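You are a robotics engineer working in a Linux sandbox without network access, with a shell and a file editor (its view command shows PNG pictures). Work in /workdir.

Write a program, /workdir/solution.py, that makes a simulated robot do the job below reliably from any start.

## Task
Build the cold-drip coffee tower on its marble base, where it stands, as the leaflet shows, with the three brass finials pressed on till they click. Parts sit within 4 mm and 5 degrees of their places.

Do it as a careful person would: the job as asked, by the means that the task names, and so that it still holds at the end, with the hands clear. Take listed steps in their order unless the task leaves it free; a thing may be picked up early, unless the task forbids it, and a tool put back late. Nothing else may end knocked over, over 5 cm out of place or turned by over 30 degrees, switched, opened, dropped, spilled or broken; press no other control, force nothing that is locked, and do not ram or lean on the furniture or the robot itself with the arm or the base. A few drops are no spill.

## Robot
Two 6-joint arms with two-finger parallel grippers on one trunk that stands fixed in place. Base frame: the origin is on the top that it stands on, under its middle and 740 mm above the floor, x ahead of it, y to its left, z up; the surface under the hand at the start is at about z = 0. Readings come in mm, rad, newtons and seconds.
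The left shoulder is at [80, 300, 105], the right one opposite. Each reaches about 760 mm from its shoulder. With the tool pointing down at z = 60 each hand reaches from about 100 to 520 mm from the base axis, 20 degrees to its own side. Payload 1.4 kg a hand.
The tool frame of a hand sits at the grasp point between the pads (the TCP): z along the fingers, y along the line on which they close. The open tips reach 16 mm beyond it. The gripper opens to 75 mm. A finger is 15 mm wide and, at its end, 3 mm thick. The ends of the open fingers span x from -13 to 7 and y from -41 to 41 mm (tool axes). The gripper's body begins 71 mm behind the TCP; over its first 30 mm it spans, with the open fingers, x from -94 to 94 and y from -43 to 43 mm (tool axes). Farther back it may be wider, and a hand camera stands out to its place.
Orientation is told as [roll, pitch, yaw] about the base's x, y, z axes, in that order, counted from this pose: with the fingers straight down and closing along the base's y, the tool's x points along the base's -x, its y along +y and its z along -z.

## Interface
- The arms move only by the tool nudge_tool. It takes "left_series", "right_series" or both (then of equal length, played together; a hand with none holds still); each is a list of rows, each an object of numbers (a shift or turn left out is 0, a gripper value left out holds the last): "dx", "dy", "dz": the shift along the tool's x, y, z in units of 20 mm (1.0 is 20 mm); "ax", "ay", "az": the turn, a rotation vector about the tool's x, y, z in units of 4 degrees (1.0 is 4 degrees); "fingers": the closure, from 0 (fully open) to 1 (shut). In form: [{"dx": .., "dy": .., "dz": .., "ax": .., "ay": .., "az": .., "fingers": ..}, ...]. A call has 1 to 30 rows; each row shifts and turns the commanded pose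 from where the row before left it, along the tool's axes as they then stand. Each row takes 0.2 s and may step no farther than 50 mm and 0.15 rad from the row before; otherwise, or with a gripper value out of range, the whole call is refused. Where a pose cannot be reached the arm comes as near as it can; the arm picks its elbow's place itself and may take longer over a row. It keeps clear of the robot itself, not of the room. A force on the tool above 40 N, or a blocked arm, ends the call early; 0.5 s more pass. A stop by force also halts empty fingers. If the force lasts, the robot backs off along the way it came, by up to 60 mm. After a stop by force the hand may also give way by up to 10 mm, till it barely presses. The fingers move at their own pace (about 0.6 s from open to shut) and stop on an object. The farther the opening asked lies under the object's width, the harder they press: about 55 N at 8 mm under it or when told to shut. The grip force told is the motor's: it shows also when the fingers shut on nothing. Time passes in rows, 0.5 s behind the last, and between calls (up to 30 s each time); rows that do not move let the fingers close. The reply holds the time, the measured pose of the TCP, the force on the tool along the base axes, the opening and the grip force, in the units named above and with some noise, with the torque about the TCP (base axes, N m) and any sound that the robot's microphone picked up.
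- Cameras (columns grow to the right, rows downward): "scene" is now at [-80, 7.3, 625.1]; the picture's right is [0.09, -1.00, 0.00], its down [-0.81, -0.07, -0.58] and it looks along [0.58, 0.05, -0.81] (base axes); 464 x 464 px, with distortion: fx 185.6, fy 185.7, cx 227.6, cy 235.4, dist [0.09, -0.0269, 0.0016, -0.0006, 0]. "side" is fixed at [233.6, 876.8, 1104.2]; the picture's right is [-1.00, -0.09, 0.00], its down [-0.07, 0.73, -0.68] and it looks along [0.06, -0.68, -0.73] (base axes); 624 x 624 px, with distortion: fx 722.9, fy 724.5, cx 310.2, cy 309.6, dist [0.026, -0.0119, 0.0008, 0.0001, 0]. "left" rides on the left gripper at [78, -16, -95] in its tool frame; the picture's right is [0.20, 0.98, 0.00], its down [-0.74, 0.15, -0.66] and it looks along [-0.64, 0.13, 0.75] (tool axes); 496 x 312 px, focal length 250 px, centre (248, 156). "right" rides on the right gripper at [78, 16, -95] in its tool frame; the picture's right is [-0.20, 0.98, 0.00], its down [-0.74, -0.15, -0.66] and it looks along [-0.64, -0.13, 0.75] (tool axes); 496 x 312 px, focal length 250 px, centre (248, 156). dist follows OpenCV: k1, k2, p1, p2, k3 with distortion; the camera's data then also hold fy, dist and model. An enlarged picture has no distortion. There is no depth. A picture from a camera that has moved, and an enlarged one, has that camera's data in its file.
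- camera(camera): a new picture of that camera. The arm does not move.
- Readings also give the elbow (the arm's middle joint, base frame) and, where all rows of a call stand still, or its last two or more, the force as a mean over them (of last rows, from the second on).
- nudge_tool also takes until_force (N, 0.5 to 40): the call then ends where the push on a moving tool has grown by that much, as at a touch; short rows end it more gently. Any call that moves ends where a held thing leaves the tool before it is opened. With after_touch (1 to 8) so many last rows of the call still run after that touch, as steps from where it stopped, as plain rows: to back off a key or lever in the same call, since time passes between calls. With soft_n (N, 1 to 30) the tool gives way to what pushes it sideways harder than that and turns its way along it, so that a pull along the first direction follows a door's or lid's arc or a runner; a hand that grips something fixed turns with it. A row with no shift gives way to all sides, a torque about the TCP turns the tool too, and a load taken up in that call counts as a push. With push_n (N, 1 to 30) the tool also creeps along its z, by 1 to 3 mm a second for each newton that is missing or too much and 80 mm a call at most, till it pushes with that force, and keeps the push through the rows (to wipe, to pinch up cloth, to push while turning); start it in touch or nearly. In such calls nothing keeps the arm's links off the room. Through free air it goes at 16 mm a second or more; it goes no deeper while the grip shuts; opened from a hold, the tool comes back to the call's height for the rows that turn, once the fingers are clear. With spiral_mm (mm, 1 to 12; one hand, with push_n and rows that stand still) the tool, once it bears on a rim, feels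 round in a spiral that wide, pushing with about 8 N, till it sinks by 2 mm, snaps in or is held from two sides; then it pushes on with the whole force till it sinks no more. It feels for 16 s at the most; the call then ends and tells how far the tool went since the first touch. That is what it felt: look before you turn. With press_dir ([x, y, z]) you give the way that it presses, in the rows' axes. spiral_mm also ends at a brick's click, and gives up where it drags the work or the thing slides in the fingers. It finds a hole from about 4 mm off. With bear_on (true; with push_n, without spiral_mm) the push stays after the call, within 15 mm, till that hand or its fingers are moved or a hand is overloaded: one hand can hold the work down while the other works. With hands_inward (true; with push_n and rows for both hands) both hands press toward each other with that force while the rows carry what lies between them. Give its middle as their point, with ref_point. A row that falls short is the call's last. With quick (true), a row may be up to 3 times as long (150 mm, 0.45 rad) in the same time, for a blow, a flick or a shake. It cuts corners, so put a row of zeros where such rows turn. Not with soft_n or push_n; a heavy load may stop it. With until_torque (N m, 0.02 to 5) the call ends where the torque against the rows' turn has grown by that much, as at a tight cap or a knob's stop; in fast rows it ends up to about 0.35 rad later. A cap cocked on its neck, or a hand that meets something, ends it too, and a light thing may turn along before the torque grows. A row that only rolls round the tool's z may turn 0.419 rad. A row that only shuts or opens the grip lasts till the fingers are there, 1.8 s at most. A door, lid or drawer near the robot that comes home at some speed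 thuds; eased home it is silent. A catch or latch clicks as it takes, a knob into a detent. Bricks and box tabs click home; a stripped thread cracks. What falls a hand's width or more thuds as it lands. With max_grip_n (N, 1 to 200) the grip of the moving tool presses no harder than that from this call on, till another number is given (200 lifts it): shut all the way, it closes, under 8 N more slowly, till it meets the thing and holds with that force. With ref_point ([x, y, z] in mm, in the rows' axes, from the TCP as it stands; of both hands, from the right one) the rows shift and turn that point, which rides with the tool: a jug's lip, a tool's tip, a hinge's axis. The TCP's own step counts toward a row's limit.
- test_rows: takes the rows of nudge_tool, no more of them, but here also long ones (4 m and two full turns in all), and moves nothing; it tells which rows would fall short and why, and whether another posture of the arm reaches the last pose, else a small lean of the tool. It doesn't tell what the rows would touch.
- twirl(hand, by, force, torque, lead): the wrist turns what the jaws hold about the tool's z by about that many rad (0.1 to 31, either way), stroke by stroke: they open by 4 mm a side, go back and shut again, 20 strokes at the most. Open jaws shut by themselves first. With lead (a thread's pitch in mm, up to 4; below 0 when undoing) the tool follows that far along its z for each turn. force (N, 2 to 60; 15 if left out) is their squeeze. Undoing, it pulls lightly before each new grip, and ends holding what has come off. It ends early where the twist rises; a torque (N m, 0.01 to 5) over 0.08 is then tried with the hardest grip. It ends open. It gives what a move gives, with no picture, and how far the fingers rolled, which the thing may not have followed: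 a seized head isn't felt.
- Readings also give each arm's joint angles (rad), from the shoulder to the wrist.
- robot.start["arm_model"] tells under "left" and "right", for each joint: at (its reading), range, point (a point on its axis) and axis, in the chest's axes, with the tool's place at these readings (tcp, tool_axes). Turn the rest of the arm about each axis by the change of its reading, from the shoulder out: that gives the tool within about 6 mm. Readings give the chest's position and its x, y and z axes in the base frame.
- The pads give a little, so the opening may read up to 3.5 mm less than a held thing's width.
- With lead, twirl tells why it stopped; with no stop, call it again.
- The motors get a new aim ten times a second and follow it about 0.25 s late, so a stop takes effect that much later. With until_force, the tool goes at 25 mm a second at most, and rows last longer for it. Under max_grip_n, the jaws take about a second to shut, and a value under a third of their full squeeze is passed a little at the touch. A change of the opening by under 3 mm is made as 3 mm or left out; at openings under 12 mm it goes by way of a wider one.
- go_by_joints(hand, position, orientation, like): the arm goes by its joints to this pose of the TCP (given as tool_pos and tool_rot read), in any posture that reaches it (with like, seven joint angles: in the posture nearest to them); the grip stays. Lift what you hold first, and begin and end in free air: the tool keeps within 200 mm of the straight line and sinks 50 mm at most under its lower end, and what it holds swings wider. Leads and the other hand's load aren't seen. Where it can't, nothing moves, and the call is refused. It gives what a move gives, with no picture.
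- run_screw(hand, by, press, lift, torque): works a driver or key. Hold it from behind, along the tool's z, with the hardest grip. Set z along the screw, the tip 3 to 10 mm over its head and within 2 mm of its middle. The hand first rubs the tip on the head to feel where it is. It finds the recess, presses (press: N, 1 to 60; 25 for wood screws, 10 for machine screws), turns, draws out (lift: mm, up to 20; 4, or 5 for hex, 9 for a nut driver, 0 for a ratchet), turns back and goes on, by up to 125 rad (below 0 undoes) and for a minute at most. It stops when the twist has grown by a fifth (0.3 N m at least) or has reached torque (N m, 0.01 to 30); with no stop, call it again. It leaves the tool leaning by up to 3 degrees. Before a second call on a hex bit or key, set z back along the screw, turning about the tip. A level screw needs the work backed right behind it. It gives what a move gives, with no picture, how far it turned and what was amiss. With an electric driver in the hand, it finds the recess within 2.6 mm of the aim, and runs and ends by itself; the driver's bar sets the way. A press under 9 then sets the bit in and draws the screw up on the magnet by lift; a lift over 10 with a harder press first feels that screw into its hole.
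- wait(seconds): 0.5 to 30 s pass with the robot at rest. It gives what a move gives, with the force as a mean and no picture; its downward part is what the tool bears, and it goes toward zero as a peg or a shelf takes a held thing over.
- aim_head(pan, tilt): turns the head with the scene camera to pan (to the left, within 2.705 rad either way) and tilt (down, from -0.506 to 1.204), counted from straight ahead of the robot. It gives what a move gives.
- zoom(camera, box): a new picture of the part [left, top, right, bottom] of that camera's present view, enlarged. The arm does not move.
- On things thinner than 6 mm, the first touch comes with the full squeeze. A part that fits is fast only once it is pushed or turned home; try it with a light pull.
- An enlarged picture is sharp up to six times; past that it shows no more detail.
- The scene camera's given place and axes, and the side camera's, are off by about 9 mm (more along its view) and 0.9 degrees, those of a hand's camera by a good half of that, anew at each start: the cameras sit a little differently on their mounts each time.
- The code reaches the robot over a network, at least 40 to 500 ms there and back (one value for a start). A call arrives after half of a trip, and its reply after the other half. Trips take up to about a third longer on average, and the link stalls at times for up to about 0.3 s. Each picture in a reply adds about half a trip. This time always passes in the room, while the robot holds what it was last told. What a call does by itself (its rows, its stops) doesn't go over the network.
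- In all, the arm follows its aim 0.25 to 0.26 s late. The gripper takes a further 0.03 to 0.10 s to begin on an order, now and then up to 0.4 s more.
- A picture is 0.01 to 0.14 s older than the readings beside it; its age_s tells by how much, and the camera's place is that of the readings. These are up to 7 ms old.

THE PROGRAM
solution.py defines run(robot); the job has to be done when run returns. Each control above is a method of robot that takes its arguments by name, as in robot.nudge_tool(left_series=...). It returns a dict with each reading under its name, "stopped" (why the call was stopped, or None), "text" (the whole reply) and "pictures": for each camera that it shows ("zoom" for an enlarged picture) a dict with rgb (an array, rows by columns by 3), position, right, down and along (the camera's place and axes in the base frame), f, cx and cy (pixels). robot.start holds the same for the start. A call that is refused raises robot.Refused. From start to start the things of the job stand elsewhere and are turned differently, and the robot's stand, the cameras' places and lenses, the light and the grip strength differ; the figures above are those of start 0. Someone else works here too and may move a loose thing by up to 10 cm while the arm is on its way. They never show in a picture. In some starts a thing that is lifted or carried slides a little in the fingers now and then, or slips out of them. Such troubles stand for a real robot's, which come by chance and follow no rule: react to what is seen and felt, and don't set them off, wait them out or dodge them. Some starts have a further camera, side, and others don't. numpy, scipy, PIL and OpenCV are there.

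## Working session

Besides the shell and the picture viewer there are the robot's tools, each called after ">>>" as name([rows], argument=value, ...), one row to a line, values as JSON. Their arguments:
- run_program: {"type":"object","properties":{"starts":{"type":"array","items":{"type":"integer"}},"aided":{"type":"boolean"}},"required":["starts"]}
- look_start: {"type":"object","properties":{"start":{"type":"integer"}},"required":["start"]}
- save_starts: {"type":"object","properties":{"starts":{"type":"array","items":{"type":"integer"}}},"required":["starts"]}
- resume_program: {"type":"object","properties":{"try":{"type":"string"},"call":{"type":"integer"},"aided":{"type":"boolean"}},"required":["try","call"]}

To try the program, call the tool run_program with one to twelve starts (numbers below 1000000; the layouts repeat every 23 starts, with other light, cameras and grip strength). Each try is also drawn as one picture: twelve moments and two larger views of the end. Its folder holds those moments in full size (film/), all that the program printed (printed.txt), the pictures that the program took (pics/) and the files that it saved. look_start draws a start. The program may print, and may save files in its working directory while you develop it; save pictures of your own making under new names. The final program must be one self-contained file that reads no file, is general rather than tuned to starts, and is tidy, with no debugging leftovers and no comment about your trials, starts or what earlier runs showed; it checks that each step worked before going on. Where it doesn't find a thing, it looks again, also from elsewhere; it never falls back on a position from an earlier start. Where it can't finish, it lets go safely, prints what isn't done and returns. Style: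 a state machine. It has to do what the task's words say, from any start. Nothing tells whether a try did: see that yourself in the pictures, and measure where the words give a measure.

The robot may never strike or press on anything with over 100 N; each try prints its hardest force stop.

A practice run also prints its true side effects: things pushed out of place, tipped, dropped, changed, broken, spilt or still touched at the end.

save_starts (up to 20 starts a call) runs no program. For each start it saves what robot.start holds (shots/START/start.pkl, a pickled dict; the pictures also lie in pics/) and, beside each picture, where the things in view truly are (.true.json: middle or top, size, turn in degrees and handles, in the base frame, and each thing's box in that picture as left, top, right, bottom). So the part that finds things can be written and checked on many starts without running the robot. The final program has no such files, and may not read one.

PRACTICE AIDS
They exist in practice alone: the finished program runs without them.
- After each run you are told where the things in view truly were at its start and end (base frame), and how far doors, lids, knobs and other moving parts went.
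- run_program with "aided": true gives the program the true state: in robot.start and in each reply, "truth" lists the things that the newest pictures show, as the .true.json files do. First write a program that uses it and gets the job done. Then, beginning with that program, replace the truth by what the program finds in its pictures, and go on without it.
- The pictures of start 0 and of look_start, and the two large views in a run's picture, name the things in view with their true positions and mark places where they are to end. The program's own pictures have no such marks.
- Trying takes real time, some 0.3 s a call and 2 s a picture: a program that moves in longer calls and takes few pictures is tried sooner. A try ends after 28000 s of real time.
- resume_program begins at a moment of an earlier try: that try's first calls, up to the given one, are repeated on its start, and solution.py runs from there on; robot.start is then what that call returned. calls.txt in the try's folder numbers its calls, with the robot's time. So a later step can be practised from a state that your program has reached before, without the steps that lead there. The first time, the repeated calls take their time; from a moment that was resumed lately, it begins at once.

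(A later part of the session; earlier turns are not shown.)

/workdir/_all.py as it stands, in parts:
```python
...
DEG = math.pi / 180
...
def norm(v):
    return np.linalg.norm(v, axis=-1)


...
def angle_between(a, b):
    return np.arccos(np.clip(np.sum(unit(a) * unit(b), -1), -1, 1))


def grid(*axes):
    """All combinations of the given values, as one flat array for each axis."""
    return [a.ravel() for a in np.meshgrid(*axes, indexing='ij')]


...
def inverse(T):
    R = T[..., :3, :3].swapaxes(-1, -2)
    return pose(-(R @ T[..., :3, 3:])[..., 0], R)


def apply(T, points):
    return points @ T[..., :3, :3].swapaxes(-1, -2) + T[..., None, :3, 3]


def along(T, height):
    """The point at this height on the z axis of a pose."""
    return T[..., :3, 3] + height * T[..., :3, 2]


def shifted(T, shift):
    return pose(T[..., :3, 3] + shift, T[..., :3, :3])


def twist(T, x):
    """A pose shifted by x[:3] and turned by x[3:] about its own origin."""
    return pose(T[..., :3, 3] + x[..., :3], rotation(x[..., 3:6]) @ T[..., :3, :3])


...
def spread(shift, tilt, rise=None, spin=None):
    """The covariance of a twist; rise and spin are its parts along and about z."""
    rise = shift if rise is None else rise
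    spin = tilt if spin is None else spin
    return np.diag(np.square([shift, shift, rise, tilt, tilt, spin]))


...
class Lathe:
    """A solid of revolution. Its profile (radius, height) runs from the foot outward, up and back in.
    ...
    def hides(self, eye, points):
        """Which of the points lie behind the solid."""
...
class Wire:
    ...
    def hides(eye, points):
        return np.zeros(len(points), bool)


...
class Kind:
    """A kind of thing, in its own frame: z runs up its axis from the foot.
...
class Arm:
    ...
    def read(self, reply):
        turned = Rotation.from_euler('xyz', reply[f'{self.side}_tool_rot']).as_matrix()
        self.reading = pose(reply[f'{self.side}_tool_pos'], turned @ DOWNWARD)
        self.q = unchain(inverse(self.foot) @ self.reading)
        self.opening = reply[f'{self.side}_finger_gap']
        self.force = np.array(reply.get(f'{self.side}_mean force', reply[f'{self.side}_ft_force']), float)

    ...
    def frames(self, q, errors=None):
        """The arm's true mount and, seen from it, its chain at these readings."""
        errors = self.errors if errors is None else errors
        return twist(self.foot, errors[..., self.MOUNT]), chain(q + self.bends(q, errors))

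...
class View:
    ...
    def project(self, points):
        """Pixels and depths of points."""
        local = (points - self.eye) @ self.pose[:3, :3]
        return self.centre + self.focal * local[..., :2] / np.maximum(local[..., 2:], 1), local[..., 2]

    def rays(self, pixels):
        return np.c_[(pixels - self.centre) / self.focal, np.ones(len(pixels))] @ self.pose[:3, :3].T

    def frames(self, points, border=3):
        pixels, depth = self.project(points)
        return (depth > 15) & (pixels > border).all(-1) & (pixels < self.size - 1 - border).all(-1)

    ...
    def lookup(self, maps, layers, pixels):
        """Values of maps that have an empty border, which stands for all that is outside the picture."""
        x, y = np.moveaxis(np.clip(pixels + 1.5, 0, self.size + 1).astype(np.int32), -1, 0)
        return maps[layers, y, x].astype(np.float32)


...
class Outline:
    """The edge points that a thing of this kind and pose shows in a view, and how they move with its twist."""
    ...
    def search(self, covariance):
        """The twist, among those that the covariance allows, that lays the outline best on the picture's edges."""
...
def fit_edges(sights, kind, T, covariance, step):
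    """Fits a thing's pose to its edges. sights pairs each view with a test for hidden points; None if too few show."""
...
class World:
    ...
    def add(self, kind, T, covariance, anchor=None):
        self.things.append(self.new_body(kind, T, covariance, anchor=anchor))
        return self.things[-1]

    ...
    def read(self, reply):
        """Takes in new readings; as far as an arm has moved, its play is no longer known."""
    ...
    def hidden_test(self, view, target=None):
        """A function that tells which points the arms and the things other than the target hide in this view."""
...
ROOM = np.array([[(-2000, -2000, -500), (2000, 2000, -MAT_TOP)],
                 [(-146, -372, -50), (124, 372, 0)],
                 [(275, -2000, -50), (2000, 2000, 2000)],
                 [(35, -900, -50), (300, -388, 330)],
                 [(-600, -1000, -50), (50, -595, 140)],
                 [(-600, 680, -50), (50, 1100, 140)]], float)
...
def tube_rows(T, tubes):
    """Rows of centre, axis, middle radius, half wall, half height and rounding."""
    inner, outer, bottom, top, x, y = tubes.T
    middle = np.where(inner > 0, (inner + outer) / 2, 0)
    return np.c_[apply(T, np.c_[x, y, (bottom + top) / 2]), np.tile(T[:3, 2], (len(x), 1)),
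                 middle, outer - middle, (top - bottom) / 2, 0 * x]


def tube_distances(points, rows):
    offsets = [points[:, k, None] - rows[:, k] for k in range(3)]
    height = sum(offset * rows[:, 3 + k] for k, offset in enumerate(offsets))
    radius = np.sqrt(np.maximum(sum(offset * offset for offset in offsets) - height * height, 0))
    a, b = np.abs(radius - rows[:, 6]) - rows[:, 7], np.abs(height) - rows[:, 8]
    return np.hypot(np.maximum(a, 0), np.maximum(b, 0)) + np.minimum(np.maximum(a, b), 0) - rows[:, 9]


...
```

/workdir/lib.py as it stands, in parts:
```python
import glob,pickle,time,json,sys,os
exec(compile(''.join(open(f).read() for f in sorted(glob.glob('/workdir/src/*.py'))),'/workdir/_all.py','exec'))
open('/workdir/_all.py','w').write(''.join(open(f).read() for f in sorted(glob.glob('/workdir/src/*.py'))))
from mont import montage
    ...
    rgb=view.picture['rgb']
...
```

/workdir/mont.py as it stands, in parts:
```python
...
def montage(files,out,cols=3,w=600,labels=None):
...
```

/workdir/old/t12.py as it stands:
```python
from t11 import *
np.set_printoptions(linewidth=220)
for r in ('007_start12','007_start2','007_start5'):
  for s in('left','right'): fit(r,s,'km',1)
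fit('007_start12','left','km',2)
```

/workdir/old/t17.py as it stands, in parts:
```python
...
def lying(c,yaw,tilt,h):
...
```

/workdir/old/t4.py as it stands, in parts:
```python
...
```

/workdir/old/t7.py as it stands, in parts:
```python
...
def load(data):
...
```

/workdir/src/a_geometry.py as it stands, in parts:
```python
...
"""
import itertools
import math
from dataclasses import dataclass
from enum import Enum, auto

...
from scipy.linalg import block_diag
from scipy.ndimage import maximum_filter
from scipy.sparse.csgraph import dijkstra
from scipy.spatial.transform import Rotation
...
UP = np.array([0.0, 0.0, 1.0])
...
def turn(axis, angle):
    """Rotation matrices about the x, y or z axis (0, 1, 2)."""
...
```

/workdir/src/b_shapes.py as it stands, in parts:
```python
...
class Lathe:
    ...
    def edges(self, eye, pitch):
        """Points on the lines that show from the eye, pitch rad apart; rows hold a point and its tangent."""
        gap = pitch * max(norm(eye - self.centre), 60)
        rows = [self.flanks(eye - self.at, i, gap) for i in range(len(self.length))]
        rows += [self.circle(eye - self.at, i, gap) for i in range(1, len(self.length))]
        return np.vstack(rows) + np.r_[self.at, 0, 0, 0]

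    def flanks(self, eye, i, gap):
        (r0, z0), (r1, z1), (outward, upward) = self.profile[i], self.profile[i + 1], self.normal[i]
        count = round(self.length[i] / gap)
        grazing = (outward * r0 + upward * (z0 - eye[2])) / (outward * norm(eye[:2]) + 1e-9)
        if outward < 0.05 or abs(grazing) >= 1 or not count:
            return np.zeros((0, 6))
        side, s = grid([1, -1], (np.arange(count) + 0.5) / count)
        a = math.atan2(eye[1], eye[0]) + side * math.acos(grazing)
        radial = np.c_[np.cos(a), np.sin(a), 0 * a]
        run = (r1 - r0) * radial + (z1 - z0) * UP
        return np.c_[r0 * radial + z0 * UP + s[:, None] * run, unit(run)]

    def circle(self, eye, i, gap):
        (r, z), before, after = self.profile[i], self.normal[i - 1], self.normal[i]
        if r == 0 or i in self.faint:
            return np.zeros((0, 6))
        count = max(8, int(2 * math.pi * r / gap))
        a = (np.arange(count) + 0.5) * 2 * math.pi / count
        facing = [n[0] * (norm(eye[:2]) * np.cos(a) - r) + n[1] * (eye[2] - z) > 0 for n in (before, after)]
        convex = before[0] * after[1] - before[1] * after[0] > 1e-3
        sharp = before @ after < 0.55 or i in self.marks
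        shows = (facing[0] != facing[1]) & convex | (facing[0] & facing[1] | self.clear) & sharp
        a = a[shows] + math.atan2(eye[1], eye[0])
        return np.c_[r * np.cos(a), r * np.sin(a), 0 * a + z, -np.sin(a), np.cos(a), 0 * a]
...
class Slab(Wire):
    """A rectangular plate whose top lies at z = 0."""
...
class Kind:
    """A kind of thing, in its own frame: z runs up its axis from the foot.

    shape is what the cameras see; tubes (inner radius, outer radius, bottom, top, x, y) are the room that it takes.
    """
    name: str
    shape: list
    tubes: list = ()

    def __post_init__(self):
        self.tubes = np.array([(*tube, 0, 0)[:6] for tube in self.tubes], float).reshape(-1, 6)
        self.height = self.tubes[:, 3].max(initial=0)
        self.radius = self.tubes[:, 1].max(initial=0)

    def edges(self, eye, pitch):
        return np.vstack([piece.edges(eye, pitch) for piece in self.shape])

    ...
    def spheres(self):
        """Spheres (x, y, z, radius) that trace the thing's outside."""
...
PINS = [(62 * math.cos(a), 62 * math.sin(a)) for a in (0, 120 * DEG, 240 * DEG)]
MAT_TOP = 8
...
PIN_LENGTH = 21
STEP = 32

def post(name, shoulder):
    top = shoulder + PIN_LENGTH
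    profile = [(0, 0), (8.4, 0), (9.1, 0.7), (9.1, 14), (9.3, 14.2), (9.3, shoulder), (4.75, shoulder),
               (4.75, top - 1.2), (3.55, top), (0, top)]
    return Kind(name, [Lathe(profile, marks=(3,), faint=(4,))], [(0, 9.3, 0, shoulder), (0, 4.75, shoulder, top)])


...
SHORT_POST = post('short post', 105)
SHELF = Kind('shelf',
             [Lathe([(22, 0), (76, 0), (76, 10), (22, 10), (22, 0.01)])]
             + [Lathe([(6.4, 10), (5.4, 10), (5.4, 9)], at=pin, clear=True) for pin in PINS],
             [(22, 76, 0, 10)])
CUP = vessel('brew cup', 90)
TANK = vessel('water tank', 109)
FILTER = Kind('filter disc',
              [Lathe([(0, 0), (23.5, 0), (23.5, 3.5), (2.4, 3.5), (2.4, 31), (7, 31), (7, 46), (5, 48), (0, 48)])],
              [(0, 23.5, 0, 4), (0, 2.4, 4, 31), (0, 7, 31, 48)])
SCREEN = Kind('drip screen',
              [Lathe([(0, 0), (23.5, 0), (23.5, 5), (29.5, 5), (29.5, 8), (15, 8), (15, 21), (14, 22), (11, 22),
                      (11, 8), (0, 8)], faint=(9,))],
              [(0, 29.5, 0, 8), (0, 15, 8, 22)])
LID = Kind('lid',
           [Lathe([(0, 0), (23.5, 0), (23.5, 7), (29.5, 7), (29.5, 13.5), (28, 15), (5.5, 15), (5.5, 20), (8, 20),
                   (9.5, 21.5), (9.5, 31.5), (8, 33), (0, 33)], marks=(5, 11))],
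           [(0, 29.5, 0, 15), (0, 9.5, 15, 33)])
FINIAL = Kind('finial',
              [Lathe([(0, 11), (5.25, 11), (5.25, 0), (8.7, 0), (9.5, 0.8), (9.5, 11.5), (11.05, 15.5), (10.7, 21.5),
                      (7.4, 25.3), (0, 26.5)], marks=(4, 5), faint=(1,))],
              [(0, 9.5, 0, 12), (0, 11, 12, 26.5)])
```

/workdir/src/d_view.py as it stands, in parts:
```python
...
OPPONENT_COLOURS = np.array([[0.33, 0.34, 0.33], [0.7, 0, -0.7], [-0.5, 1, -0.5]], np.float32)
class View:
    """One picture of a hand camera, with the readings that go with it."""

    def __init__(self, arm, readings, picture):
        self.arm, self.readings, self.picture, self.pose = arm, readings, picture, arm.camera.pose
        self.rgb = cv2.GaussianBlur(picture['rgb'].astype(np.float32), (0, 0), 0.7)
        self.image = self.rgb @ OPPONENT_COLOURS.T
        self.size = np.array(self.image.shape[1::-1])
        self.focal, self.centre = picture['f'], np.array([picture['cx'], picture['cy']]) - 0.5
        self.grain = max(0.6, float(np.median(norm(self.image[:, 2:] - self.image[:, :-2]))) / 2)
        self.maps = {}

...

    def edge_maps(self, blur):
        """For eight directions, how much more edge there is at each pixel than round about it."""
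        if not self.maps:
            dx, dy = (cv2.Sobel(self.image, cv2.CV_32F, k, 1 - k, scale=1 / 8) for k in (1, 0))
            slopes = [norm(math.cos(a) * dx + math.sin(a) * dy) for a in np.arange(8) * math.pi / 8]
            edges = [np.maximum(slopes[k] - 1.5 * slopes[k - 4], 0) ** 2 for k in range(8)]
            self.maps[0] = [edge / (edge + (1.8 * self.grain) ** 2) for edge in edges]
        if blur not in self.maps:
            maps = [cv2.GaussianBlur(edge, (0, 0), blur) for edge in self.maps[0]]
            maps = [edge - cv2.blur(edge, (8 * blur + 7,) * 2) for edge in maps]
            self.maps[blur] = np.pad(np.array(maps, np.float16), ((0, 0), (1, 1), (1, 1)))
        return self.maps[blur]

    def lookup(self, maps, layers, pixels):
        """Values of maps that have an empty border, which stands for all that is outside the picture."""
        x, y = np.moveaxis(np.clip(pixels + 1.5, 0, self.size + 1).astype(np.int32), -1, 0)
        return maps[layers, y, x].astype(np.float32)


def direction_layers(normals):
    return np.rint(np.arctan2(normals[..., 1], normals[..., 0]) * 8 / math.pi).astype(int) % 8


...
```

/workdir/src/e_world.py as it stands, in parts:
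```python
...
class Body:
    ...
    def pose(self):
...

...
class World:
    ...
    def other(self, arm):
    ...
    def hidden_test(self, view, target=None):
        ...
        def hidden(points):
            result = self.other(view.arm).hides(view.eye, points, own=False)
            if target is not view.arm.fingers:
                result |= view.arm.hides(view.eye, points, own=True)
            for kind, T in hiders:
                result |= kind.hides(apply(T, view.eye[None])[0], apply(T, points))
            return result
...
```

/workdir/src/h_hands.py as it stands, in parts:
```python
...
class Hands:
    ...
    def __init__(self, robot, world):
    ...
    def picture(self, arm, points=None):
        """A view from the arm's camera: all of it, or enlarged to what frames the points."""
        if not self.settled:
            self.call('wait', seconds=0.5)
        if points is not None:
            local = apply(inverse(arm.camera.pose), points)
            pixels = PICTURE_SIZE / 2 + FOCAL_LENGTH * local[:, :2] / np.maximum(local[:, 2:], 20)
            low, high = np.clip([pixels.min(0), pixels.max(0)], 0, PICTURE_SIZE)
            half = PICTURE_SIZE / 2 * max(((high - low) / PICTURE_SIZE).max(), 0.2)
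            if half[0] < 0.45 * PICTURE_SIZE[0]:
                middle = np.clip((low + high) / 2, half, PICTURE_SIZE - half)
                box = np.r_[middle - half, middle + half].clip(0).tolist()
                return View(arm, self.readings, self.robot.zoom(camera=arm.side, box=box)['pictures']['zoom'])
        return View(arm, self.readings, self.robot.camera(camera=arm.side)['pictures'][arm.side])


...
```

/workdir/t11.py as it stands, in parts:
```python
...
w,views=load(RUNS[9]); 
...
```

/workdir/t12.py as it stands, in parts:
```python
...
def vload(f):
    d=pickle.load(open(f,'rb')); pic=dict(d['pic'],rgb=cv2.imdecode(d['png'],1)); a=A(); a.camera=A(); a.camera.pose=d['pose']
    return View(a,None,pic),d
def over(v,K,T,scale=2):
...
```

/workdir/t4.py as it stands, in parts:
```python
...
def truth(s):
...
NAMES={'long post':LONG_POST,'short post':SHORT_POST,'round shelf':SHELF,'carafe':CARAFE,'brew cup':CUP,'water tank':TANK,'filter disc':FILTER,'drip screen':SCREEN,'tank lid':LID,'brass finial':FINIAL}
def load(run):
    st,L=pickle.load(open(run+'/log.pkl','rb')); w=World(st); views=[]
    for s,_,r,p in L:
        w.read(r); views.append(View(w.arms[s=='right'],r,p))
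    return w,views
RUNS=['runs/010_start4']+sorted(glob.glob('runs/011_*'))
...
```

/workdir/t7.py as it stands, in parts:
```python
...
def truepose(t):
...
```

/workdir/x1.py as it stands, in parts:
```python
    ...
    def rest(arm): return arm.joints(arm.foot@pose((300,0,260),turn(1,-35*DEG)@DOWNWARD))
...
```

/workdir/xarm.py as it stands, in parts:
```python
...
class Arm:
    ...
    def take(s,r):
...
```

View /workdir/v/m1.png

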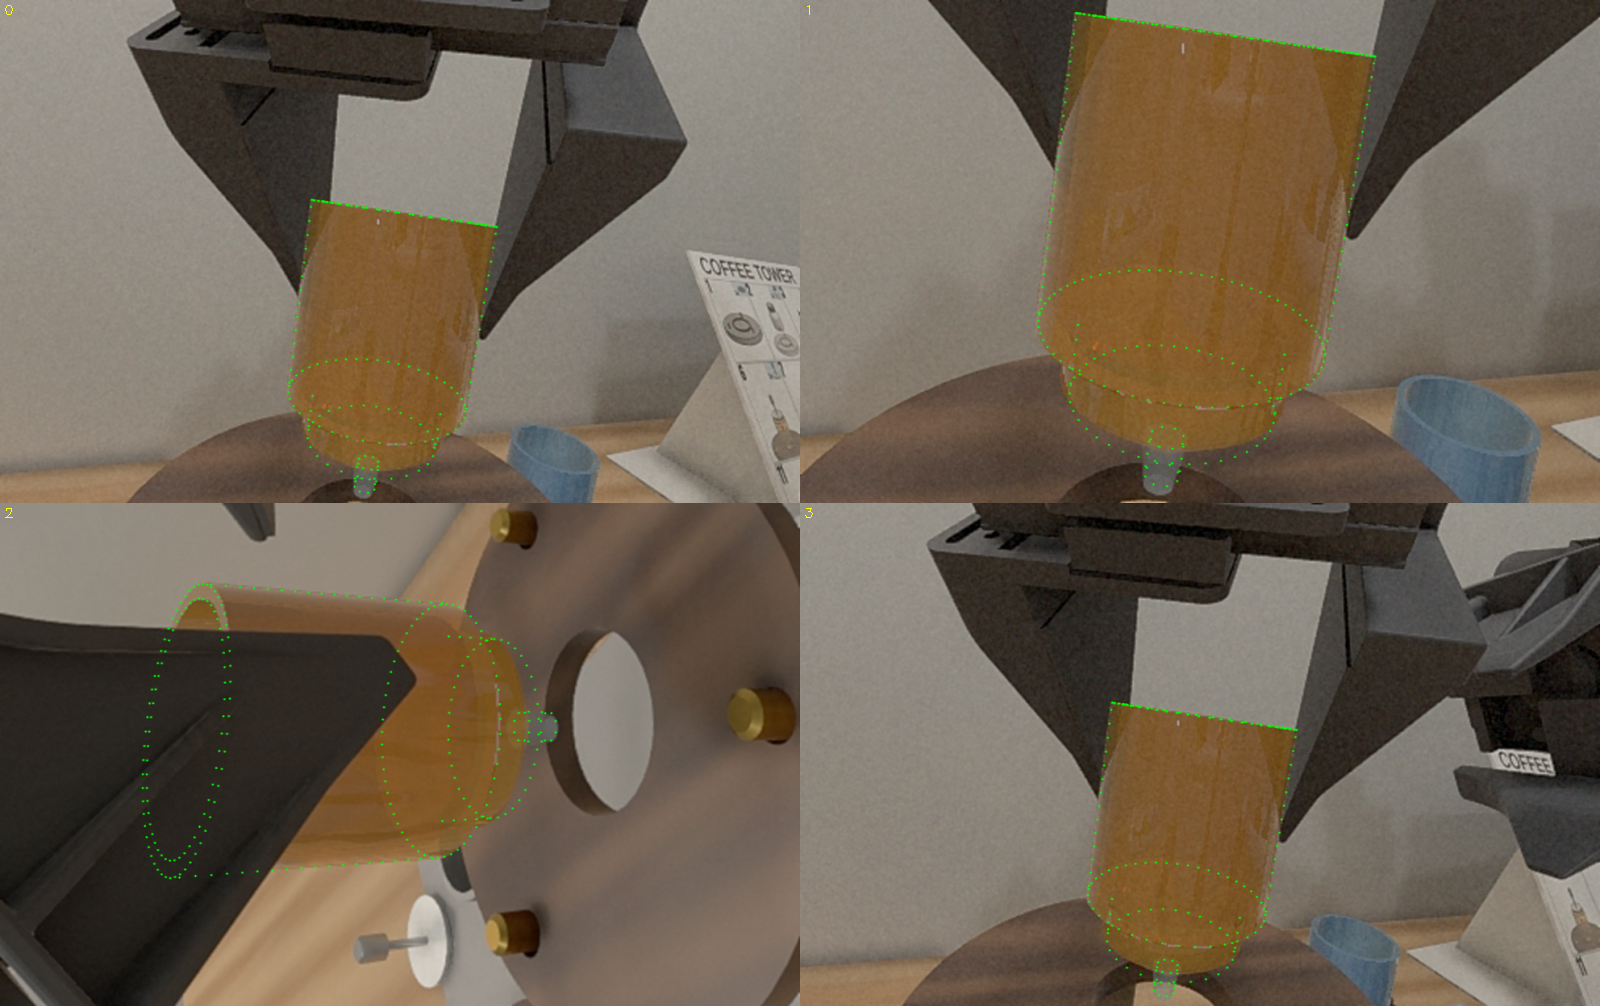

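```bash
cd /workdir && cat > t13.py <<'E'
from t12 import *
from t7 import truepose
cal=pickle.load(open('cal.pkl','rb'))
def vs(top): return Kind('c',[Lathe([(0,0),(3.2,0),(3.2,11),(21.3,22),(21.3,32),(28,32),(28,top),(25,top),(25,35),(0,35)],marks=(3,))])
ims=[]
for s,name,K in ((6,'water tank',vs(109)),(7,'brew cup',vs(90)),(3,'brew cup',vs(90))):
    run='runs/011_start%d'%s; w,views=load(run); poses,things,_=cal[run]
    t=[t for t in truth(s) if t['name']==name][0]; print(t)
    O=np.array([t for t in truth(s) if t['name']=='short post'][0]['centre'][:2])+[52,142]
    T=things[0][1]@shifted(truepose(t)[1],-np.r_[O+[70,0],8])
    for v,p in zip(views,poses): v.pose=p
    c=along(T,50)
    vv=sorted([v for v in views if v.frames(c[None],25)[0] and (w.read(v.readings) or not v.arm.hides(v.eye,np.array([c,T[:3,3]]),True).any())],key=lambda v:norm(v.eye-c))[:4]
    for v in vv:
        f=fit_edges([(v,lambda p:np.zeros(len(p),bool))],K,T,spread(4,4*DEG),Outline(v,K,T,lambda p:np.zeros(len(p),bool)).search(spread(4,4*DEG)))
        im=over(v,K,twist(T,f.step),4); p=((v.size-v.project(c)[0])*4).astype(int); im=cv2.copyMakeBorder(im,300,300,300,300,0); ims.append(im[p[1]+30:p[1]+570,p[0]:p[0]+600]); print(round(f.support,2),f.step)
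montage(ims,'v/m1.png',4,400)
E
python t13.py
```

```text
{'name': 'water tank', 'centre': [479.0, -265.0, 36.0], 'size': [57.0, 56.0, 109.0], 'yaw': -16.0, 'tilt': 90, 'foot_top_z': [2.0, 70.0], 'box': [148, 186, 171, 217]}
0.34 [11.41  1.62 16.04  0.01  0.04 -0.06]
0.34 [-10.21 -10.66   1.13  -0.02  -0.07   0.12]
0.41 [ 3.96 -5.2   5.64  0.06  0.21  0.11]
0.36 [-1.62  7.19 -3.99  0.02  0.06 -0.11]
{'name': 'brew cup', 'centre': [564.0, 65.0, 45.0], 'size': [57.0, 56.0, 90.0], 'yaw': 171.0, 'tilt': 0, 'foot_top_z': [0.0, 90.0], 'box': [113, 259, 135, 290]}
0.72 [ 0.51  2.93 -2.    0.    0.01 -0.  ]
0.68 [ 2.97 -0.16 -1.83 -0.   -0.   -0.  ]
0.47 [-0.05  3.4  -3.38  0.01  0.04  0.  ]
0.72 [-0.    1.47 -0.32 -0.    0.   -0.  ]
{'name': 'brew cup', 'centre': [504.0, 334.0, 53.0], 'size': [57.0, 56.0, 90.0], 'yaw': 17.0, 'tilt': 0, 'foot_top_z': [8.0, 98.0], 'box': [142, 345, 169, 382]}
0.79 [ 0.28  1.07 -1.56  0.    0.01  0.  ]
0.79 [-0.41  1.12 -0.97 -0.    0.01  0.  ]
0.68 [ 2.49  0.38 -1.22 -0.   -0.01  0.  ]
0.73 [ 1.84  1.6  -1.97 -0.02  0.06 -0.  ]
```

View /workdir/v/m1.png

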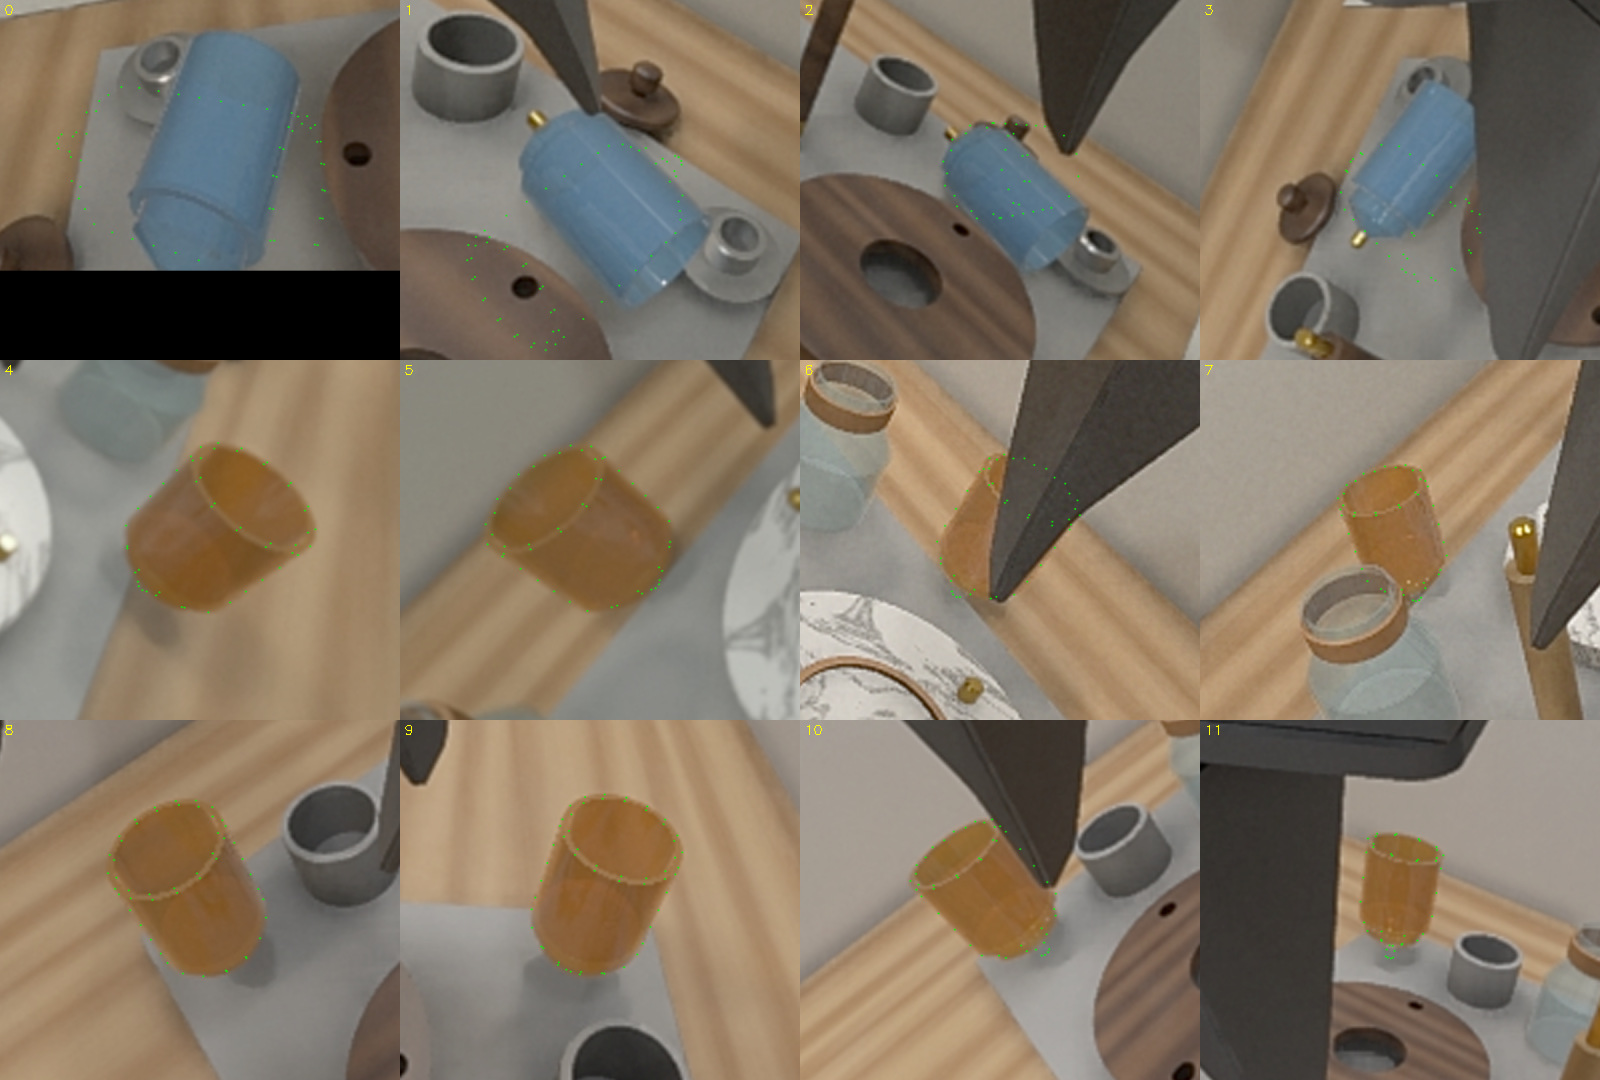

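```bash
cd /workdir && python - <<'E'
p='src/b_shapes.py'; s=open(p).read()
s=s.replace('''    shape is what the cameras see; tubes (inner radius, outer radius, bottom, top, x, y) are the room that it takes.
    """
    name: str
    shape: list
    tubes: list = ()
''','''    shape is what the cameras see; tubes (inner radius, outer radius, bottom, top, x, y) are the room that it takes;
    coat (material, radius, bottom, top) is a cylinder that shows its colour; spins are its distinct turns about z.
    """
    name: str
    shape: list
    tubes: list = ()
    coat: tuple = None
    spins: tuple = (0,)
''')
s=s.replace('''        return np.vstack(rows)


PINS''','''        return np.vstack(rows)

    def coat_points(self):
        _, radius, bottom, top = self.coat
        a = np.arange(13) * 2 * math.pi * 5 / 13
        return np.c_[radius * np.cos(a), radius * np.sin(a), np.linspace(bottom, top, 13)]

    def foot_height(self, tilt):
        """How high its foot is over the floor when it is tilted by so much."""
        corners = np.vstack([self.tubes[:, [1, 2]], self.tubes[:, [1, 3]]])
        return (np.stack([np.sin(tilt), -np.cos(tilt)], -1) @ corners.T).max(-1)

    def rests(self):
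        """The tilts at which it stays standing or lying."""
        tilts = np.arange(181) * DEG
        middle = np.pad(self.foot_height(tilts) + np.cos(tilts) * self.height / 2, 1, 'reflect')
        return tilts[(middle[1:-1] < middle[:-2]) & (middle[1:-1] < middle[2:])]

    def resting(self, tilt, heading):
        """Its poses at these tilts toward these headings, with its middle over the origin and touching z = 0."""
        R = turn(2, heading) @ turn(1, tilt)
        return pose(-self.height / 2 * R[..., 2] * [1, 1, 0] + self.foot_height(tilt)[..., None] * UP, R)


PINS''')
a=s.index("def post("); b=s.index("SHELF = Kind")
s=s[:a]+'''def post(name, shoulder, wood):
    top = shoulder + PIN_LENGTH
    profile = [(0, 0), (8.4, 0), (9.1, 0.7), (9.1, 14), (9.3, 14.2), (9.3, shoulder), (4.75, shoulder),
               (4.75, top - 1.2), (3.55, top), (0, top)]
    return Kind(name, [Lathe(profile, marks=(3,), faint=(4,))], [(0, 9.3, 0, shoulder), (0, 4.75, shoulder, top)],
                (wood, 0, 18, shoulder - 4))


def vessel(name, top, glass):
    profile = [(0, 0), (3.2, 0), (3.2, 11), (21.3, 22), (21.3, STEP), (28, STEP), (28, top), (25, top), (25, STEP + 3),
               (0, STEP + 3)]
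    return Kind(name, [Lathe(profile, faint=(2, 8))], [(25, 28, STEP, top), (0, 21.3, 19, STEP + 3), (0, 6, 0, 19)],
                (glass, 17, 45, top - 8))


THIRD_TURN = tuple(np.arange(0, 120, 8) * DEG)
HOLDERS = [(78, 255), (78, -160)]
HOLDER_TOP = 37
STANDS = [(-70, 272), (-70, -272)]
BASE = Kind('marble base',
            [Lathe([(0, 0), (85, 0), (85, 18), (83, 20), (0, 20)], marks=(2,)),
             Lathe([(36.5, 20), (41.5, 20), (41.5, 22.5), (36.5, 22.5), (36.5, 20.01)])]
            + [Lathe([(0, 20), (4.75, 20), (4.75, 29.8), (3.55, 31), (0, 31)], at=pin) for pin in PINS],
            [(0, 85, 0, 20)] + [(0, 4.75, 20, 31, *pin) for pin in PINS])
MAT = Kind('mat',
           [Slab(-146, 124, 372, MAT_TOP)]
           + [Lathe([(22.5, 0), (27, 0), (27, HOLDER_TOP), (22.5, HOLDER_TOP), (22.5, 0.01)], at=at) for at in HOLDERS],
           [(22.5, 27, 0, HOLDER_TOP, *at) for at in HOLDERS] + [(30, 55, 0, 12, *at) for at in STANDS])
CARAFE = Kind('carafe',
              [Lathe([(0, 0), (35.5, 0), (35.5, 50.5), (24.2, 69), (24.2, 92), (22, 92), (22, 89)], clear=True),
               Lathe([(24.2, 72.3), (26.3, 72.3), (26.3, 85.7), (24.2, 85.7), (24.2, 72.31)])],
              [(0, 36, 0, 54), (0, 31, 54, 64), (0, 26.3, 64, 92)], ('cork', 25, 78, 80))
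LONG_POST = post('long post', 120, 'oak')
SHORT_POST = post('short post', 105, 'walnut')
'''+s[b:]
s=s.replace("[(22, 76, 0, 10)])","[(22, 76, 0, 10)], ('walnut', 66, 6, 8), THIRD_TURN)")
s=s.replace("vessel('brew cup', 90)","vessel('brew cup', 90, 'amber')").replace("vessel('water tank', 109)","vessel('water tank', 109, 'blue')")
s=s.replace("(0, 7, 31, 48)])","(0, 7, 31, 48)], ('white', 16, 2, 3))")
s=s.replace("[(0, 29.5, 0, 8), (0, 15, 8, 22)])","[(0, 23.5, 0, 5), (0, 29.5, 5, 8), (0, 15, 8, 22)], ('steel', 17, 7, 12))")
s=s.replace("[(0, 29.5, 0, 15), (0, 9.5, 15, 33)])","[(0, 23.5, 0, 7), (0, 29.5, 7, 15), (0, 9.5, 15, 33)], ('walnut', 20, 10, 14))")
s=s.replace("(0, 11, 12, 26.5)])","(0, 11, 12, 22), (0, 7.5, 22, 26.5)], ('brass', 4, 5, 21))")
open(p,'w').write(s)

p='src/d_view.py'; s=open(p).read()
s=s.replace('''    def __init__(self, arm, readings, picture):
        self.arm, self.readings, self.picture, self.pose = arm, readings, picture, arm.camera.pose
        self.rgb = cv2.GaussianBlur(picture['rgb'].astype(np.float32), (0, 0), 0.7)
        self.image = self.rgb @ OPPONENT_COLOURS.T
''','''    def __init__(self, arm, other, readings, picture):
        self.arm, self.readings, self.picture, self.pose = arm, readings, picture, arm.camera.pose
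        self.own_arm, self.other_arm = copy(arm), copy(other)
        self.image = cv2.GaussianBlur(picture['rgb'].astype(np.float32), (0, 0), 0.7) @ OPPONENT_COLOURS.T
''')
a=s.index("    def edge_maps"); b=s.index("    def lookup")
s=s[:a]+'''    def edge_maps(self, blur):
        """For eight directions, how much more edge there is at each pixel than round about it, in per cent."""
        if not self.maps:
            dx, dy = (cv2.Sobel(self.image, cv2.CV_32F, k, 1 - k, scale=1 / 8) for k in (1, 0))
            slopes = [norm(math.cos(a) * dx + math.sin(a) * dy) for a in np.arange(8) * math.pi / 8]
            edges = np.array([np.maximum(slopes[k] - 1.5 * slopes[k - 4], 0) ** 2 for k in range(8)])
            self.maps[0] = np.uint8(100 * edges / (edges + (1.8 * self.grain) ** 2))
        if blur not in self.maps:
            maps = [cv2.GaussianBlur(np.float32(edge), (0, 0), blur) for edge in self.maps[0]]
            self.maps[blur] = bordered(np.int8(np.rint([edge - cv2.blur(edge, (8 * blur + 7,) * 2) for edge in maps])))
        return self.maps[blur]

'''+s[b:]
s=s.replace('''def direction_layers''','''def bordered(maps):
    return np.pad(maps, ((0, 0), (1, 1), (1, 1)))


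def direction_layers''')
open(p,'w').write(s)

p='src/a_geometry.py'; s=open(p).read()
s=s.replace("import math\n","import math\nfrom copy import copy\n").replace("import itertools\n","").replace("from scipy.ndimage import maximum_filter\n","")
open(p,'w').write(s)

p='src/e_world.py'; s=open(p).read()
s=s.replace("self.other(view.arm).hides(","view.other_arm.hides(").replace("view.arm.hides(","view.own_arm.hides(")
open(p,'w').write(s)
p='src/h_hands.py'; s=open(p).read()
s=s.replace("View(arm, self.readings,","View(arm, self.world.other(arm), self.readings,")
open(p,'w').write(s)
p='t4.py'; s=open(p).read()
s=s.replace("View(w.arms[s=='right'],r,p)","View(w.arms[s=='right'],w.arms[s!='right'],r,p)")
open(p,'w').write(s)
p='t12.py'; s=open(p).read()
s=s.replace("View(a,None,pic)","View(a,a,None,pic)")
open(p,'w').write(s)
E
git init -q 2>/dev/null; cat > .gitignore <<'E'
runs
shots
v
*.pkl
pics
start0
old
E
git add -A >/dev/null 2>&1; git commit -qm wip; python -c "
from lib import *
for k in (CARAFE,LONG_POST,SHELF,CUP,TANK,FILTER,SCREEN,LID,FINIAL): print(k.name,k.rests()/DEG,len(k.spheres()))"
```

```text
carafe [  0.  90. 104. 180.] 76
long post [  0.  90. 180.] 10
shelf [  0.  90. 180.] 56
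brew cup [  0.  63.  90. 180.] 35
water tank [  0.  90. 180.] 42
filter disc [  0. 111. 180.] 14
drip screen [  0. 180.] 26
lid [  0. 138. 180.] 22
finial [  0.  83.  90. 180.] 7bash: git: command not found
```

```bash
cd /workdir && cp -r src old/src_1 && rm -f .gitignore && cat > t11.py <<'E'
from t4 import *
cal=pickle.load(open('cal.pkl','rb')); D=[];W=[]
for run in RUNS:
    w,views=load(run); poses,things,_=cal[run]
    B=things[0][1]
    x,y=grid(np.arange(-140,120,6.),np.arange(-365,365,6.)); P=apply(B,np.c_[x,y,0*x])
    for arm in w.arms:
        M=[];Al=[];Wl=[]
        for v,p in zip(views,poses):
            if v.arm is not arm: continue
            rgb=np.log(cv2.blur(v.picture['rgb'],(3,3))+4.)
            v.pose=p; Q=P[v.frames(P)]; Q=Q[~v.own_arm.hides(v.eye,Q,True)]; px=v.project(Q)[0].astype(int)
            M.append(rgb[px[:,1],px[:,0]]); Al.append(rgb[::4,::4].reshape(-1,3))
            yy,zz=grid(np.arange(-300,365,10.),np.arange(20,200,10.));Q=apply(B,np.c_[0*yy+280,yy,zz]); Q=Q[v.frames(Q)]; Q=Q[~v.own_arm.hides(v.eye,Q,True)]; px=v.project(Q)[0].astype(int); Wl.append(rgb[px[:,1],px[:,0]])
        M=np.vstack(M);Al=np.vstack(Al); m=np.median(M[np.abs(M[:,0]-M[:,2])<0.3],0)
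        wood=Al[(Al[:,0]-Al[:,2]>0.35)&(Al[:,0]-Al[:,2]<0.8)]; t=np.median(wood,0)-m; D.append([t[0]-t[1],t[1]-t[2],t[1]])
        t=np.median(np.vstack(Wl),0)-m; W.append([t[0]-t[1],t[1]-t[2],t[1]])
np.set_printoptions(precision=3)
print(np.mean(D,0),np.std(D,0),np.ptp(D,axis=0));print(np.mean(W,0),np.std(W,0))
E
python t11.py
```

```text
[ 0.234  0.295 -0.075] [0.008 0.007 0.038] [0.033 0.031 0.151]
[0.047 0.056 0.069] [0.006 0.008 0.033]
```

```bash
cd /workdir && cat > src/g_search.py <<'E'
# --------------------------------------------------------------------------------------------------- searching

# Mean and spread of log(red / green), log(green / blue) and log(green), taking the mat for a neutral grey.
MATERIALS = {name: np.array(colour, np.float32) for name, colour in {
    'table': [(0.234, 0.295, -0.075), (0.05, 0.06, 0.2)],
    'mat': [(0.01, 0.015, 0.02), (0.03, 0.035, 0.15)],
    'black': [(0, 0, -1.2), (0.09, 0.09, 0.35)],
    'white': [(0.01, 0, 0.45), (0.03, 0.04, 0.15)],
    'steel': [(0, 0.01, -0.3), (0.03, 0.04, 0.2)],
    'oak': [(0.28, 0.45, -0.5), (0.04, 0.06, 0.16)],
    'cork': [(0.34, 0.42, -0.53), (0.06, 0.09, 0.2)],
    'walnut': [(0.28, 0.21, -0.85), (0.06, 0.08, 0.3)],
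    'brass': [(0.25, 0.9, -0.15), (0.09, 0.28, 0.42)],
    'amber': [(0.45, 0.73, -0.45), (0.06, 0.18, 0.14)],
    'blue': [(-0.32, -0.25, -0.33), (0.07, 0.06, 0.18)]}.items()}
BACKGROUND = ('table', 'mat', 'black')
VOXEL = 6
SEARCH_LOW, SEARCH_HIGH = np.array([70, -570, 0]), np.array([700, 570, 170])
LEAN = 14 * DEG


def log_colours(view):
    red, green, blue = np.moveaxis(np.log(cv2.pyrDown(view.picture['rgb']) + np.float32(4)), -1, 0)
    return np.stack([red - green, green - blue, green], -1)


def colour_cast(views):
    """By how much a camera's colours are off, judged by the wooden top that fills much of its views."""
    colours = np.vstack([log_colours(view).reshape(-1, 3) for view in views])
    return np.median(colours[np.abs(colours[:, :2].sum(1) - 0.575) < 0.225], 0) - MATERIALS['table'][0]


def likelihood(colours, material):
    mean, deviation = MATERIALS[material]
    return np.exp(-0.5 * np.sum(np.square((colours - mean) / deviation), -1)) / deviation.prod()


class Search:
    """Finds things in a set of views: their colour tells where they may be, and their edges decide."""
    SURE, DOUBTFUL = 1.0, 0.0

    def __init__(self, world, views):
        self.world, self.views, self.volumes = world, views, {}
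        self.colours = [log_colours(view) - view.arm.colour_cast for view in views]
        self.in_sight = [self.uncovered(view) for view in views]
        self.floors = self.floor_points()
        top = np.maximum(SEARCH_HIGH, (self.floors[:, 2].max() + 60) * UP)
        self.axes = [np.arange(low, high, VOXEL, np.float32) for low, high in zip(SEARCH_LOW, top)]

    @staticmethod
    def uncovered(view):
        """Where no arm is in the way, for the pixels of log_colours."""
        rows, columns = grid(np.arange(1.5, view.size[1], 4), np.arange(1.5, view.size[0], 4))
        points = view.eye + 300 * view.rays(np.c_[columns, rows])
        covered = view.own_arm.hides(view.eye, points, own=True) | view.other_arm.hides(view.eye, points, own=False)
        return ~covered.reshape(view.size[::-1] // 4).repeat(2, 0).repeat(2, 1)

    def floor_points(self):
        """Where a thing may rest: on the table, on the mat and on the tops of wide, level things."""
        x, y = grid(*(np.arange(low, high, VOXEL) for low, high in zip(SEARCH_LOW[:2], SEARCH_HIGH)))
        points = np.c_[x, y, 0 * x]
        if not self.world.mat:
            return points + MAT_TOP * UP
        local = apply(inverse(self.world.mat.pose), points)[:, None, :2]
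        on_mat, *others = ((local > ROOM[1:, 0, :2]) & (local < ROOM[1:, 1, :2])).all(2).T
        floors = [(points + MAT_TOP * on_mat[:, None] * UP)[~np.any(others, 0)]]
        for thing in self.world.things:
            for _, outer, _, top, *at in thing.kind.tubes[thing.kind.tubes[:, 1] > 50]:
                centre = apply(thing.pose, np.array([[*at, top]]))[0]
                floors.append(points[norm(points[:, :2] - centre[:2]) < outer] + centre * UP)
        return np.vstack(floors)

    def volume(self, material):
        """For each voxel, the share of the views that show the material there."""
        if material not in self.volumes:
            voxels = np.stack(np.meshgrid(*self.axes, indexing='ij'), -1)
            totals = np.zeros(voxels.shape[:3] + (2,), np.float32)
            for view, colours, in_sight in zip(self.views, self.colours, self.in_sight):
                own = likelihood(colours, material)
                share = own / (own + sum(likelihood(colours, other) for other in BACKGROUND) + 2)
                layers = np.stack([share * in_sight, in_sight], -1).astype(np.float32)
                local = (voxels - np.float32(view.eye)) @ np.float32(view.pose[:3, :3])
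                pixels = (np.float32(view.centre) + view.focal * local[..., :2] / np.maximum(local[..., 2:], 1)) / 2
                found = cv2.remap(layers, pixels.reshape(len(pixels), -1, 2).clip(-9, 999), None, cv2.INTER_LINEAR)
                totals += found.reshape(totals.shape) * np.clip(local[..., 2:] / 60, 0, 1) * np.minimum(350 / np.maximum(local[..., 2:], 1), 1) ** 2
            self.volumes = {material: totals[..., 0] / (totals[..., 1] + 0.7)}
        return self.volumes[material]

    def colour_match(self, kind, stance, places):
        """How well a thing's coat lies in its colour when it has this stance at each of the places."""
        volume = self.volume(kind.coat[0])
        cells = np.rint((places[:, None] + apply(stance, kind.coat_points()) - SEARCH_LOW) / VOXEL).astype(int)
        return volume.take(np.ravel_multi_index(np.moveaxis(cells, -1, 0), volume.shape, mode='clip')).mean(1)

    @staticmethod
    def stances(kind):
        """The poses, over the origin, in which a thing of this kind may rest."""
        if len(kind.spins) > 1:
            return kind.resting(np.zeros(len(kind.spins)), np.array(kind.spins))
        headings = np.arange(24) * 15 * DEG
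        pairs = [(LEAN, heading) for heading in headings[::3]]
        for tilt in kind.rests():
            pairs += [(tilt, heading) for heading in (headings if math.sin(tilt) > 0.1 else [0])]
        return kind.resting(*np.transpose(pairs))

    def free(self, kind, T):
        """Whether a thing at this pose would keep out of the known things."""
        rows = np.vstack([tube_rows(thing.pose, thing.kind.tubes) for thing in self.world.things])
        spheres = kind.spheres()
        return (tube_distances(apply(T, spheres[:, :3]), rows).min(1) > 0.2 * spheres[:, 3] - 3).all()

    def suspects(self, kind, count):
        """Yields for up to count spots, the likeliest first, the poses in which the thing may be there."""
        stances = self.stances(kind)
        matches = np.array([self.colour_match(kind, stance, self.floors) for stance in stances])
        for _ in range(8 * count):
            stance, place = np.unravel_index(np.argmax(matches), matches.shape)
            best, distances = matches[stance, place], norm(self.floors - self.floors[place])
            if best < 0.1 or not count:
                return
            near = np.flatnonzero(distances < 10 + kind.height / 5)
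            places = near[np.argmax(matches[:, near], 1)]
            shares = matches[np.arange(len(stances)), places] / best
            poses = [shifted(stances[i], self.floors[places[i]]) for i in np.argsort(-shares) if shares[i] > 0.7]
            poses = [T for T in poses if self.free(kind, T)]
            matches[np.ix_(shares > 0.7, distances < 10 + kind.radius / 2)] = 0
            if poses:
                count -= 1
                yield poses

    def sights(self, kind, T, count):
        """The views that show most of a thing at this pose, each with its test for hidden points."""
        sights = [(view, self.world.hidden_test(view)) for view in self.views]
        sizes = [len(Outline(view, kind, T, hidden, 8)) for view, hidden in sights]
        return [sights[i] for i in np.argsort(sizes)[::-1][:count] if sizes[i] >= max(sizes) / 3 and sizes[i] > 4]

    @staticmethod
    def edge_match(sights, kind, T, shifts, blur):
        """How well the thing's edges lie on those of the views, for each of the shifts."""
        outlines = [Outline(view, kind, T, hidden, 6) for view, hidden in sights]
        total = sum(outline.view.lookup(outline.view.edge_maps(blur), direction_layers(outline.normals),
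                                        outline.pixels + np.tensordot(shifts, outline.drift[..., :3], (1, 2))).sum(1)
                    for outline in outlines)
        return total / (sum(map(len, outlines)) + 30)

    def trial(self, kind, poses):
        """Fits the thing at one spot. Returns the score of the best fit and its pose."""
        sights = self.sights(kind, poses[0], 4)
        if len(sights) < 2:
            return 0, None
        shifts = np.transpose(grid(np.linspace(-9, 9, 9), np.linspace(-9, 9, 9), [-3, 0, 3, 6]))
        matches = np.array([self.edge_match(sights, kind, T, shifts, 2) for T in poses])
        results = [(0, None)]
        for i in np.argsort(-matches.max(1))[:3]:
            T = shifted(poses[i], shifts[np.argmax(matches[i])])
            fit = fit_edges(sights, kind, T, spread(3, 7 * DEG), np.zeros(6))
            if fit:
                T = twist(T, fit.step)
                results.append((self.score(sights, kind, T), T))
        return max(results, key=lambda result: result[0])

    def score(self, sights, kind, T):
        shifts = np.transpose(grid(*[np.linspace(-1.5, 1.5, 3)] * 3))
        edges = np.mean([self.edge_match([sight], kind, T, shifts, 1).max() for sight in sights])
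        self.last = edges, self.colour_match(kind, T, np.zeros((1, 3)))[0]  #dbg
        return edges
E
mv src/g_search.py src/gs_search.py; ls src; cat > t14.py <<'E'
from t4 import *
from t7 import truepose
cal=pickle.load(open('cal.pkl','rb'))
KINDS=[SHELF,TANK,CUP,LONG_POST,SHORT_POST,CARAFE,LID,FILTER,SCREEN,FINIAL]
def setup(run,use=None):
    s=int(run.split('start')[1]); w,views=load(run); poses,things,arms=cal[run]
    for v,p in zip(views,poses): v.pose=p
    for a,(e,c) in zip(w.arms,arms): a.errors[:]=e; a.camera.local=c; a.colour_cast=colour_cast([v for v in views if v.arm is a])
    w.base=w.add(BASE,things[0][1],spread(1,1)); w.mat=w.add(MAT,things[1][1],spread(1,1))
    tr=truth(s); O=np.array([t for t in tr if t['name']=='short post'][0]['centre'][:2])+[52,142]
    tt=[(NAMES[t['name']],apply(things[0][1],(np.array(t['centre'])-np.r_[O+[70,0],8])[None])[0],t['tilt']) for t in tr]
    return w,[views[i] for i in use] if use else views,tt
if __name__=='__main__':
  for run in [RUNS[int(i)] for i in sys.argv[1:]]:
    w,views,tt=setup(run,[0,1,3,4,5,6,7,9,10,12,13,14,15,16]); t0=time.time(); S=Search(w,views); print(run)
    for K in KINDS:
        n={SHELF:2,LONG_POST:3,SHORT_POST:3,FINIAL:3}.get(K,1); out=[]; t1=time.time()
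        for poses in S.suspects(K,n+3):
            sc,T=S.trial(K,poses)
            if T is None: out.append('-'); continue
            S.score(S.sights(K,T,4),K,T)
            d,tl=min([(norm(c-along(T,K.height/2)),tl) for k,c,tl in tt if k is K]+[(999,0)])
            ok=d<8 or K is FINIAL and sc>14 and d>25
            out.append('%s%.0f/%.2f'%('*' if ok else '',sc,S.last[1])+('(%.0f,%d/%d)'%(d,angle_between(T[:3,2],UP)/DEG,tl) if ok and (d>3 or abs(angle_between(T[:3,2],UP)/DEG-tl)>3) or d<30 and not ok else ''))
            if ok and S.free(K,T): w.add(K,T,spread(1,1))
        print('  %-11s %.0fs'%(K.name,time.time()-t1),' '.join(out))
E
python t14.py 0 10
```

```text
a_geometry.py
b_shapes.py
c_arm.py
d_view.py
e_world.py
g_paths.py
gs_search.py
h_hands.py
i_grasps.py
k_job.py
runs/010_start4
  shelf       6s *26/0.70 3/0.28 6/0.27 4/0.25 3/0.29
  water tank  4s *23/0.86 6/0.34 6/0.34 2/0.55
  brew cup    4s *23/0.78 4/0.45 4/0.41 3/0.53
  long post   5s *20/0.81 *24/0.79 *24/0.68 12/0.49(26,17/13) 3/0.51 *11/0.77(4,11/13)
  short post  7s *28/0.85 *28/0.84 5/0.76 4/0.76 4/0.76 4/0.76
  carafe      4s 4/0.33 3/0.27 4/0.30 7/0.33
  lid         5s 2/0.71 4/0.59 4/0.66 *24/0.70
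  filter disc 7s 6/0.60 6/0.71 6/0.49 6/0.75
  drip screen 4s *17/0.57 7/0.48 8/0.45 11/0.42
  finial      9s *16/0.72 11/0.74 *11/0.62(3,29/84) - *10/0.63(3,24/84) 4/0.42
runs/011_start5
  shelf       6s *22/0.71 *27/0.64 4/0.30 3/0.26 2/0.24
  water tank  3s *25/0.85 5/0.84(16,15/0) 5/0.65(26,15/0) 4/0.22
  brew cup    5s *20/0.82 2/0.51 3/0.57 3/0.39
  long post   6s *25/0.84 *30/0.83 *27/0.79 *21/0.81(4,0/0) 11/0.26(20,179/0) 5/0.28(19,178/0)
  short post  6s 4/0.56 *29/0.66 3/0.50 3/0.50 *29/0.79 2/0.49
  carafe      4s 6/0.48 2/0.41 5/0.35 5/0.30
  lid         4s 3/0.70 5/0.73 4/0.54 3/0.66
  filter disc 7s 6/0.80 5/0.72 6/0.64 6/0.67
  drip screen 4s 14/0.52 *15/0.51(3,8/0) 12/0.58 3/0.41
  finial      11s *15/0.69(1,80/84) *12/0.69(2,78/84) *15/0.75(193,82/84) - 3/0.40 6/0.39
```

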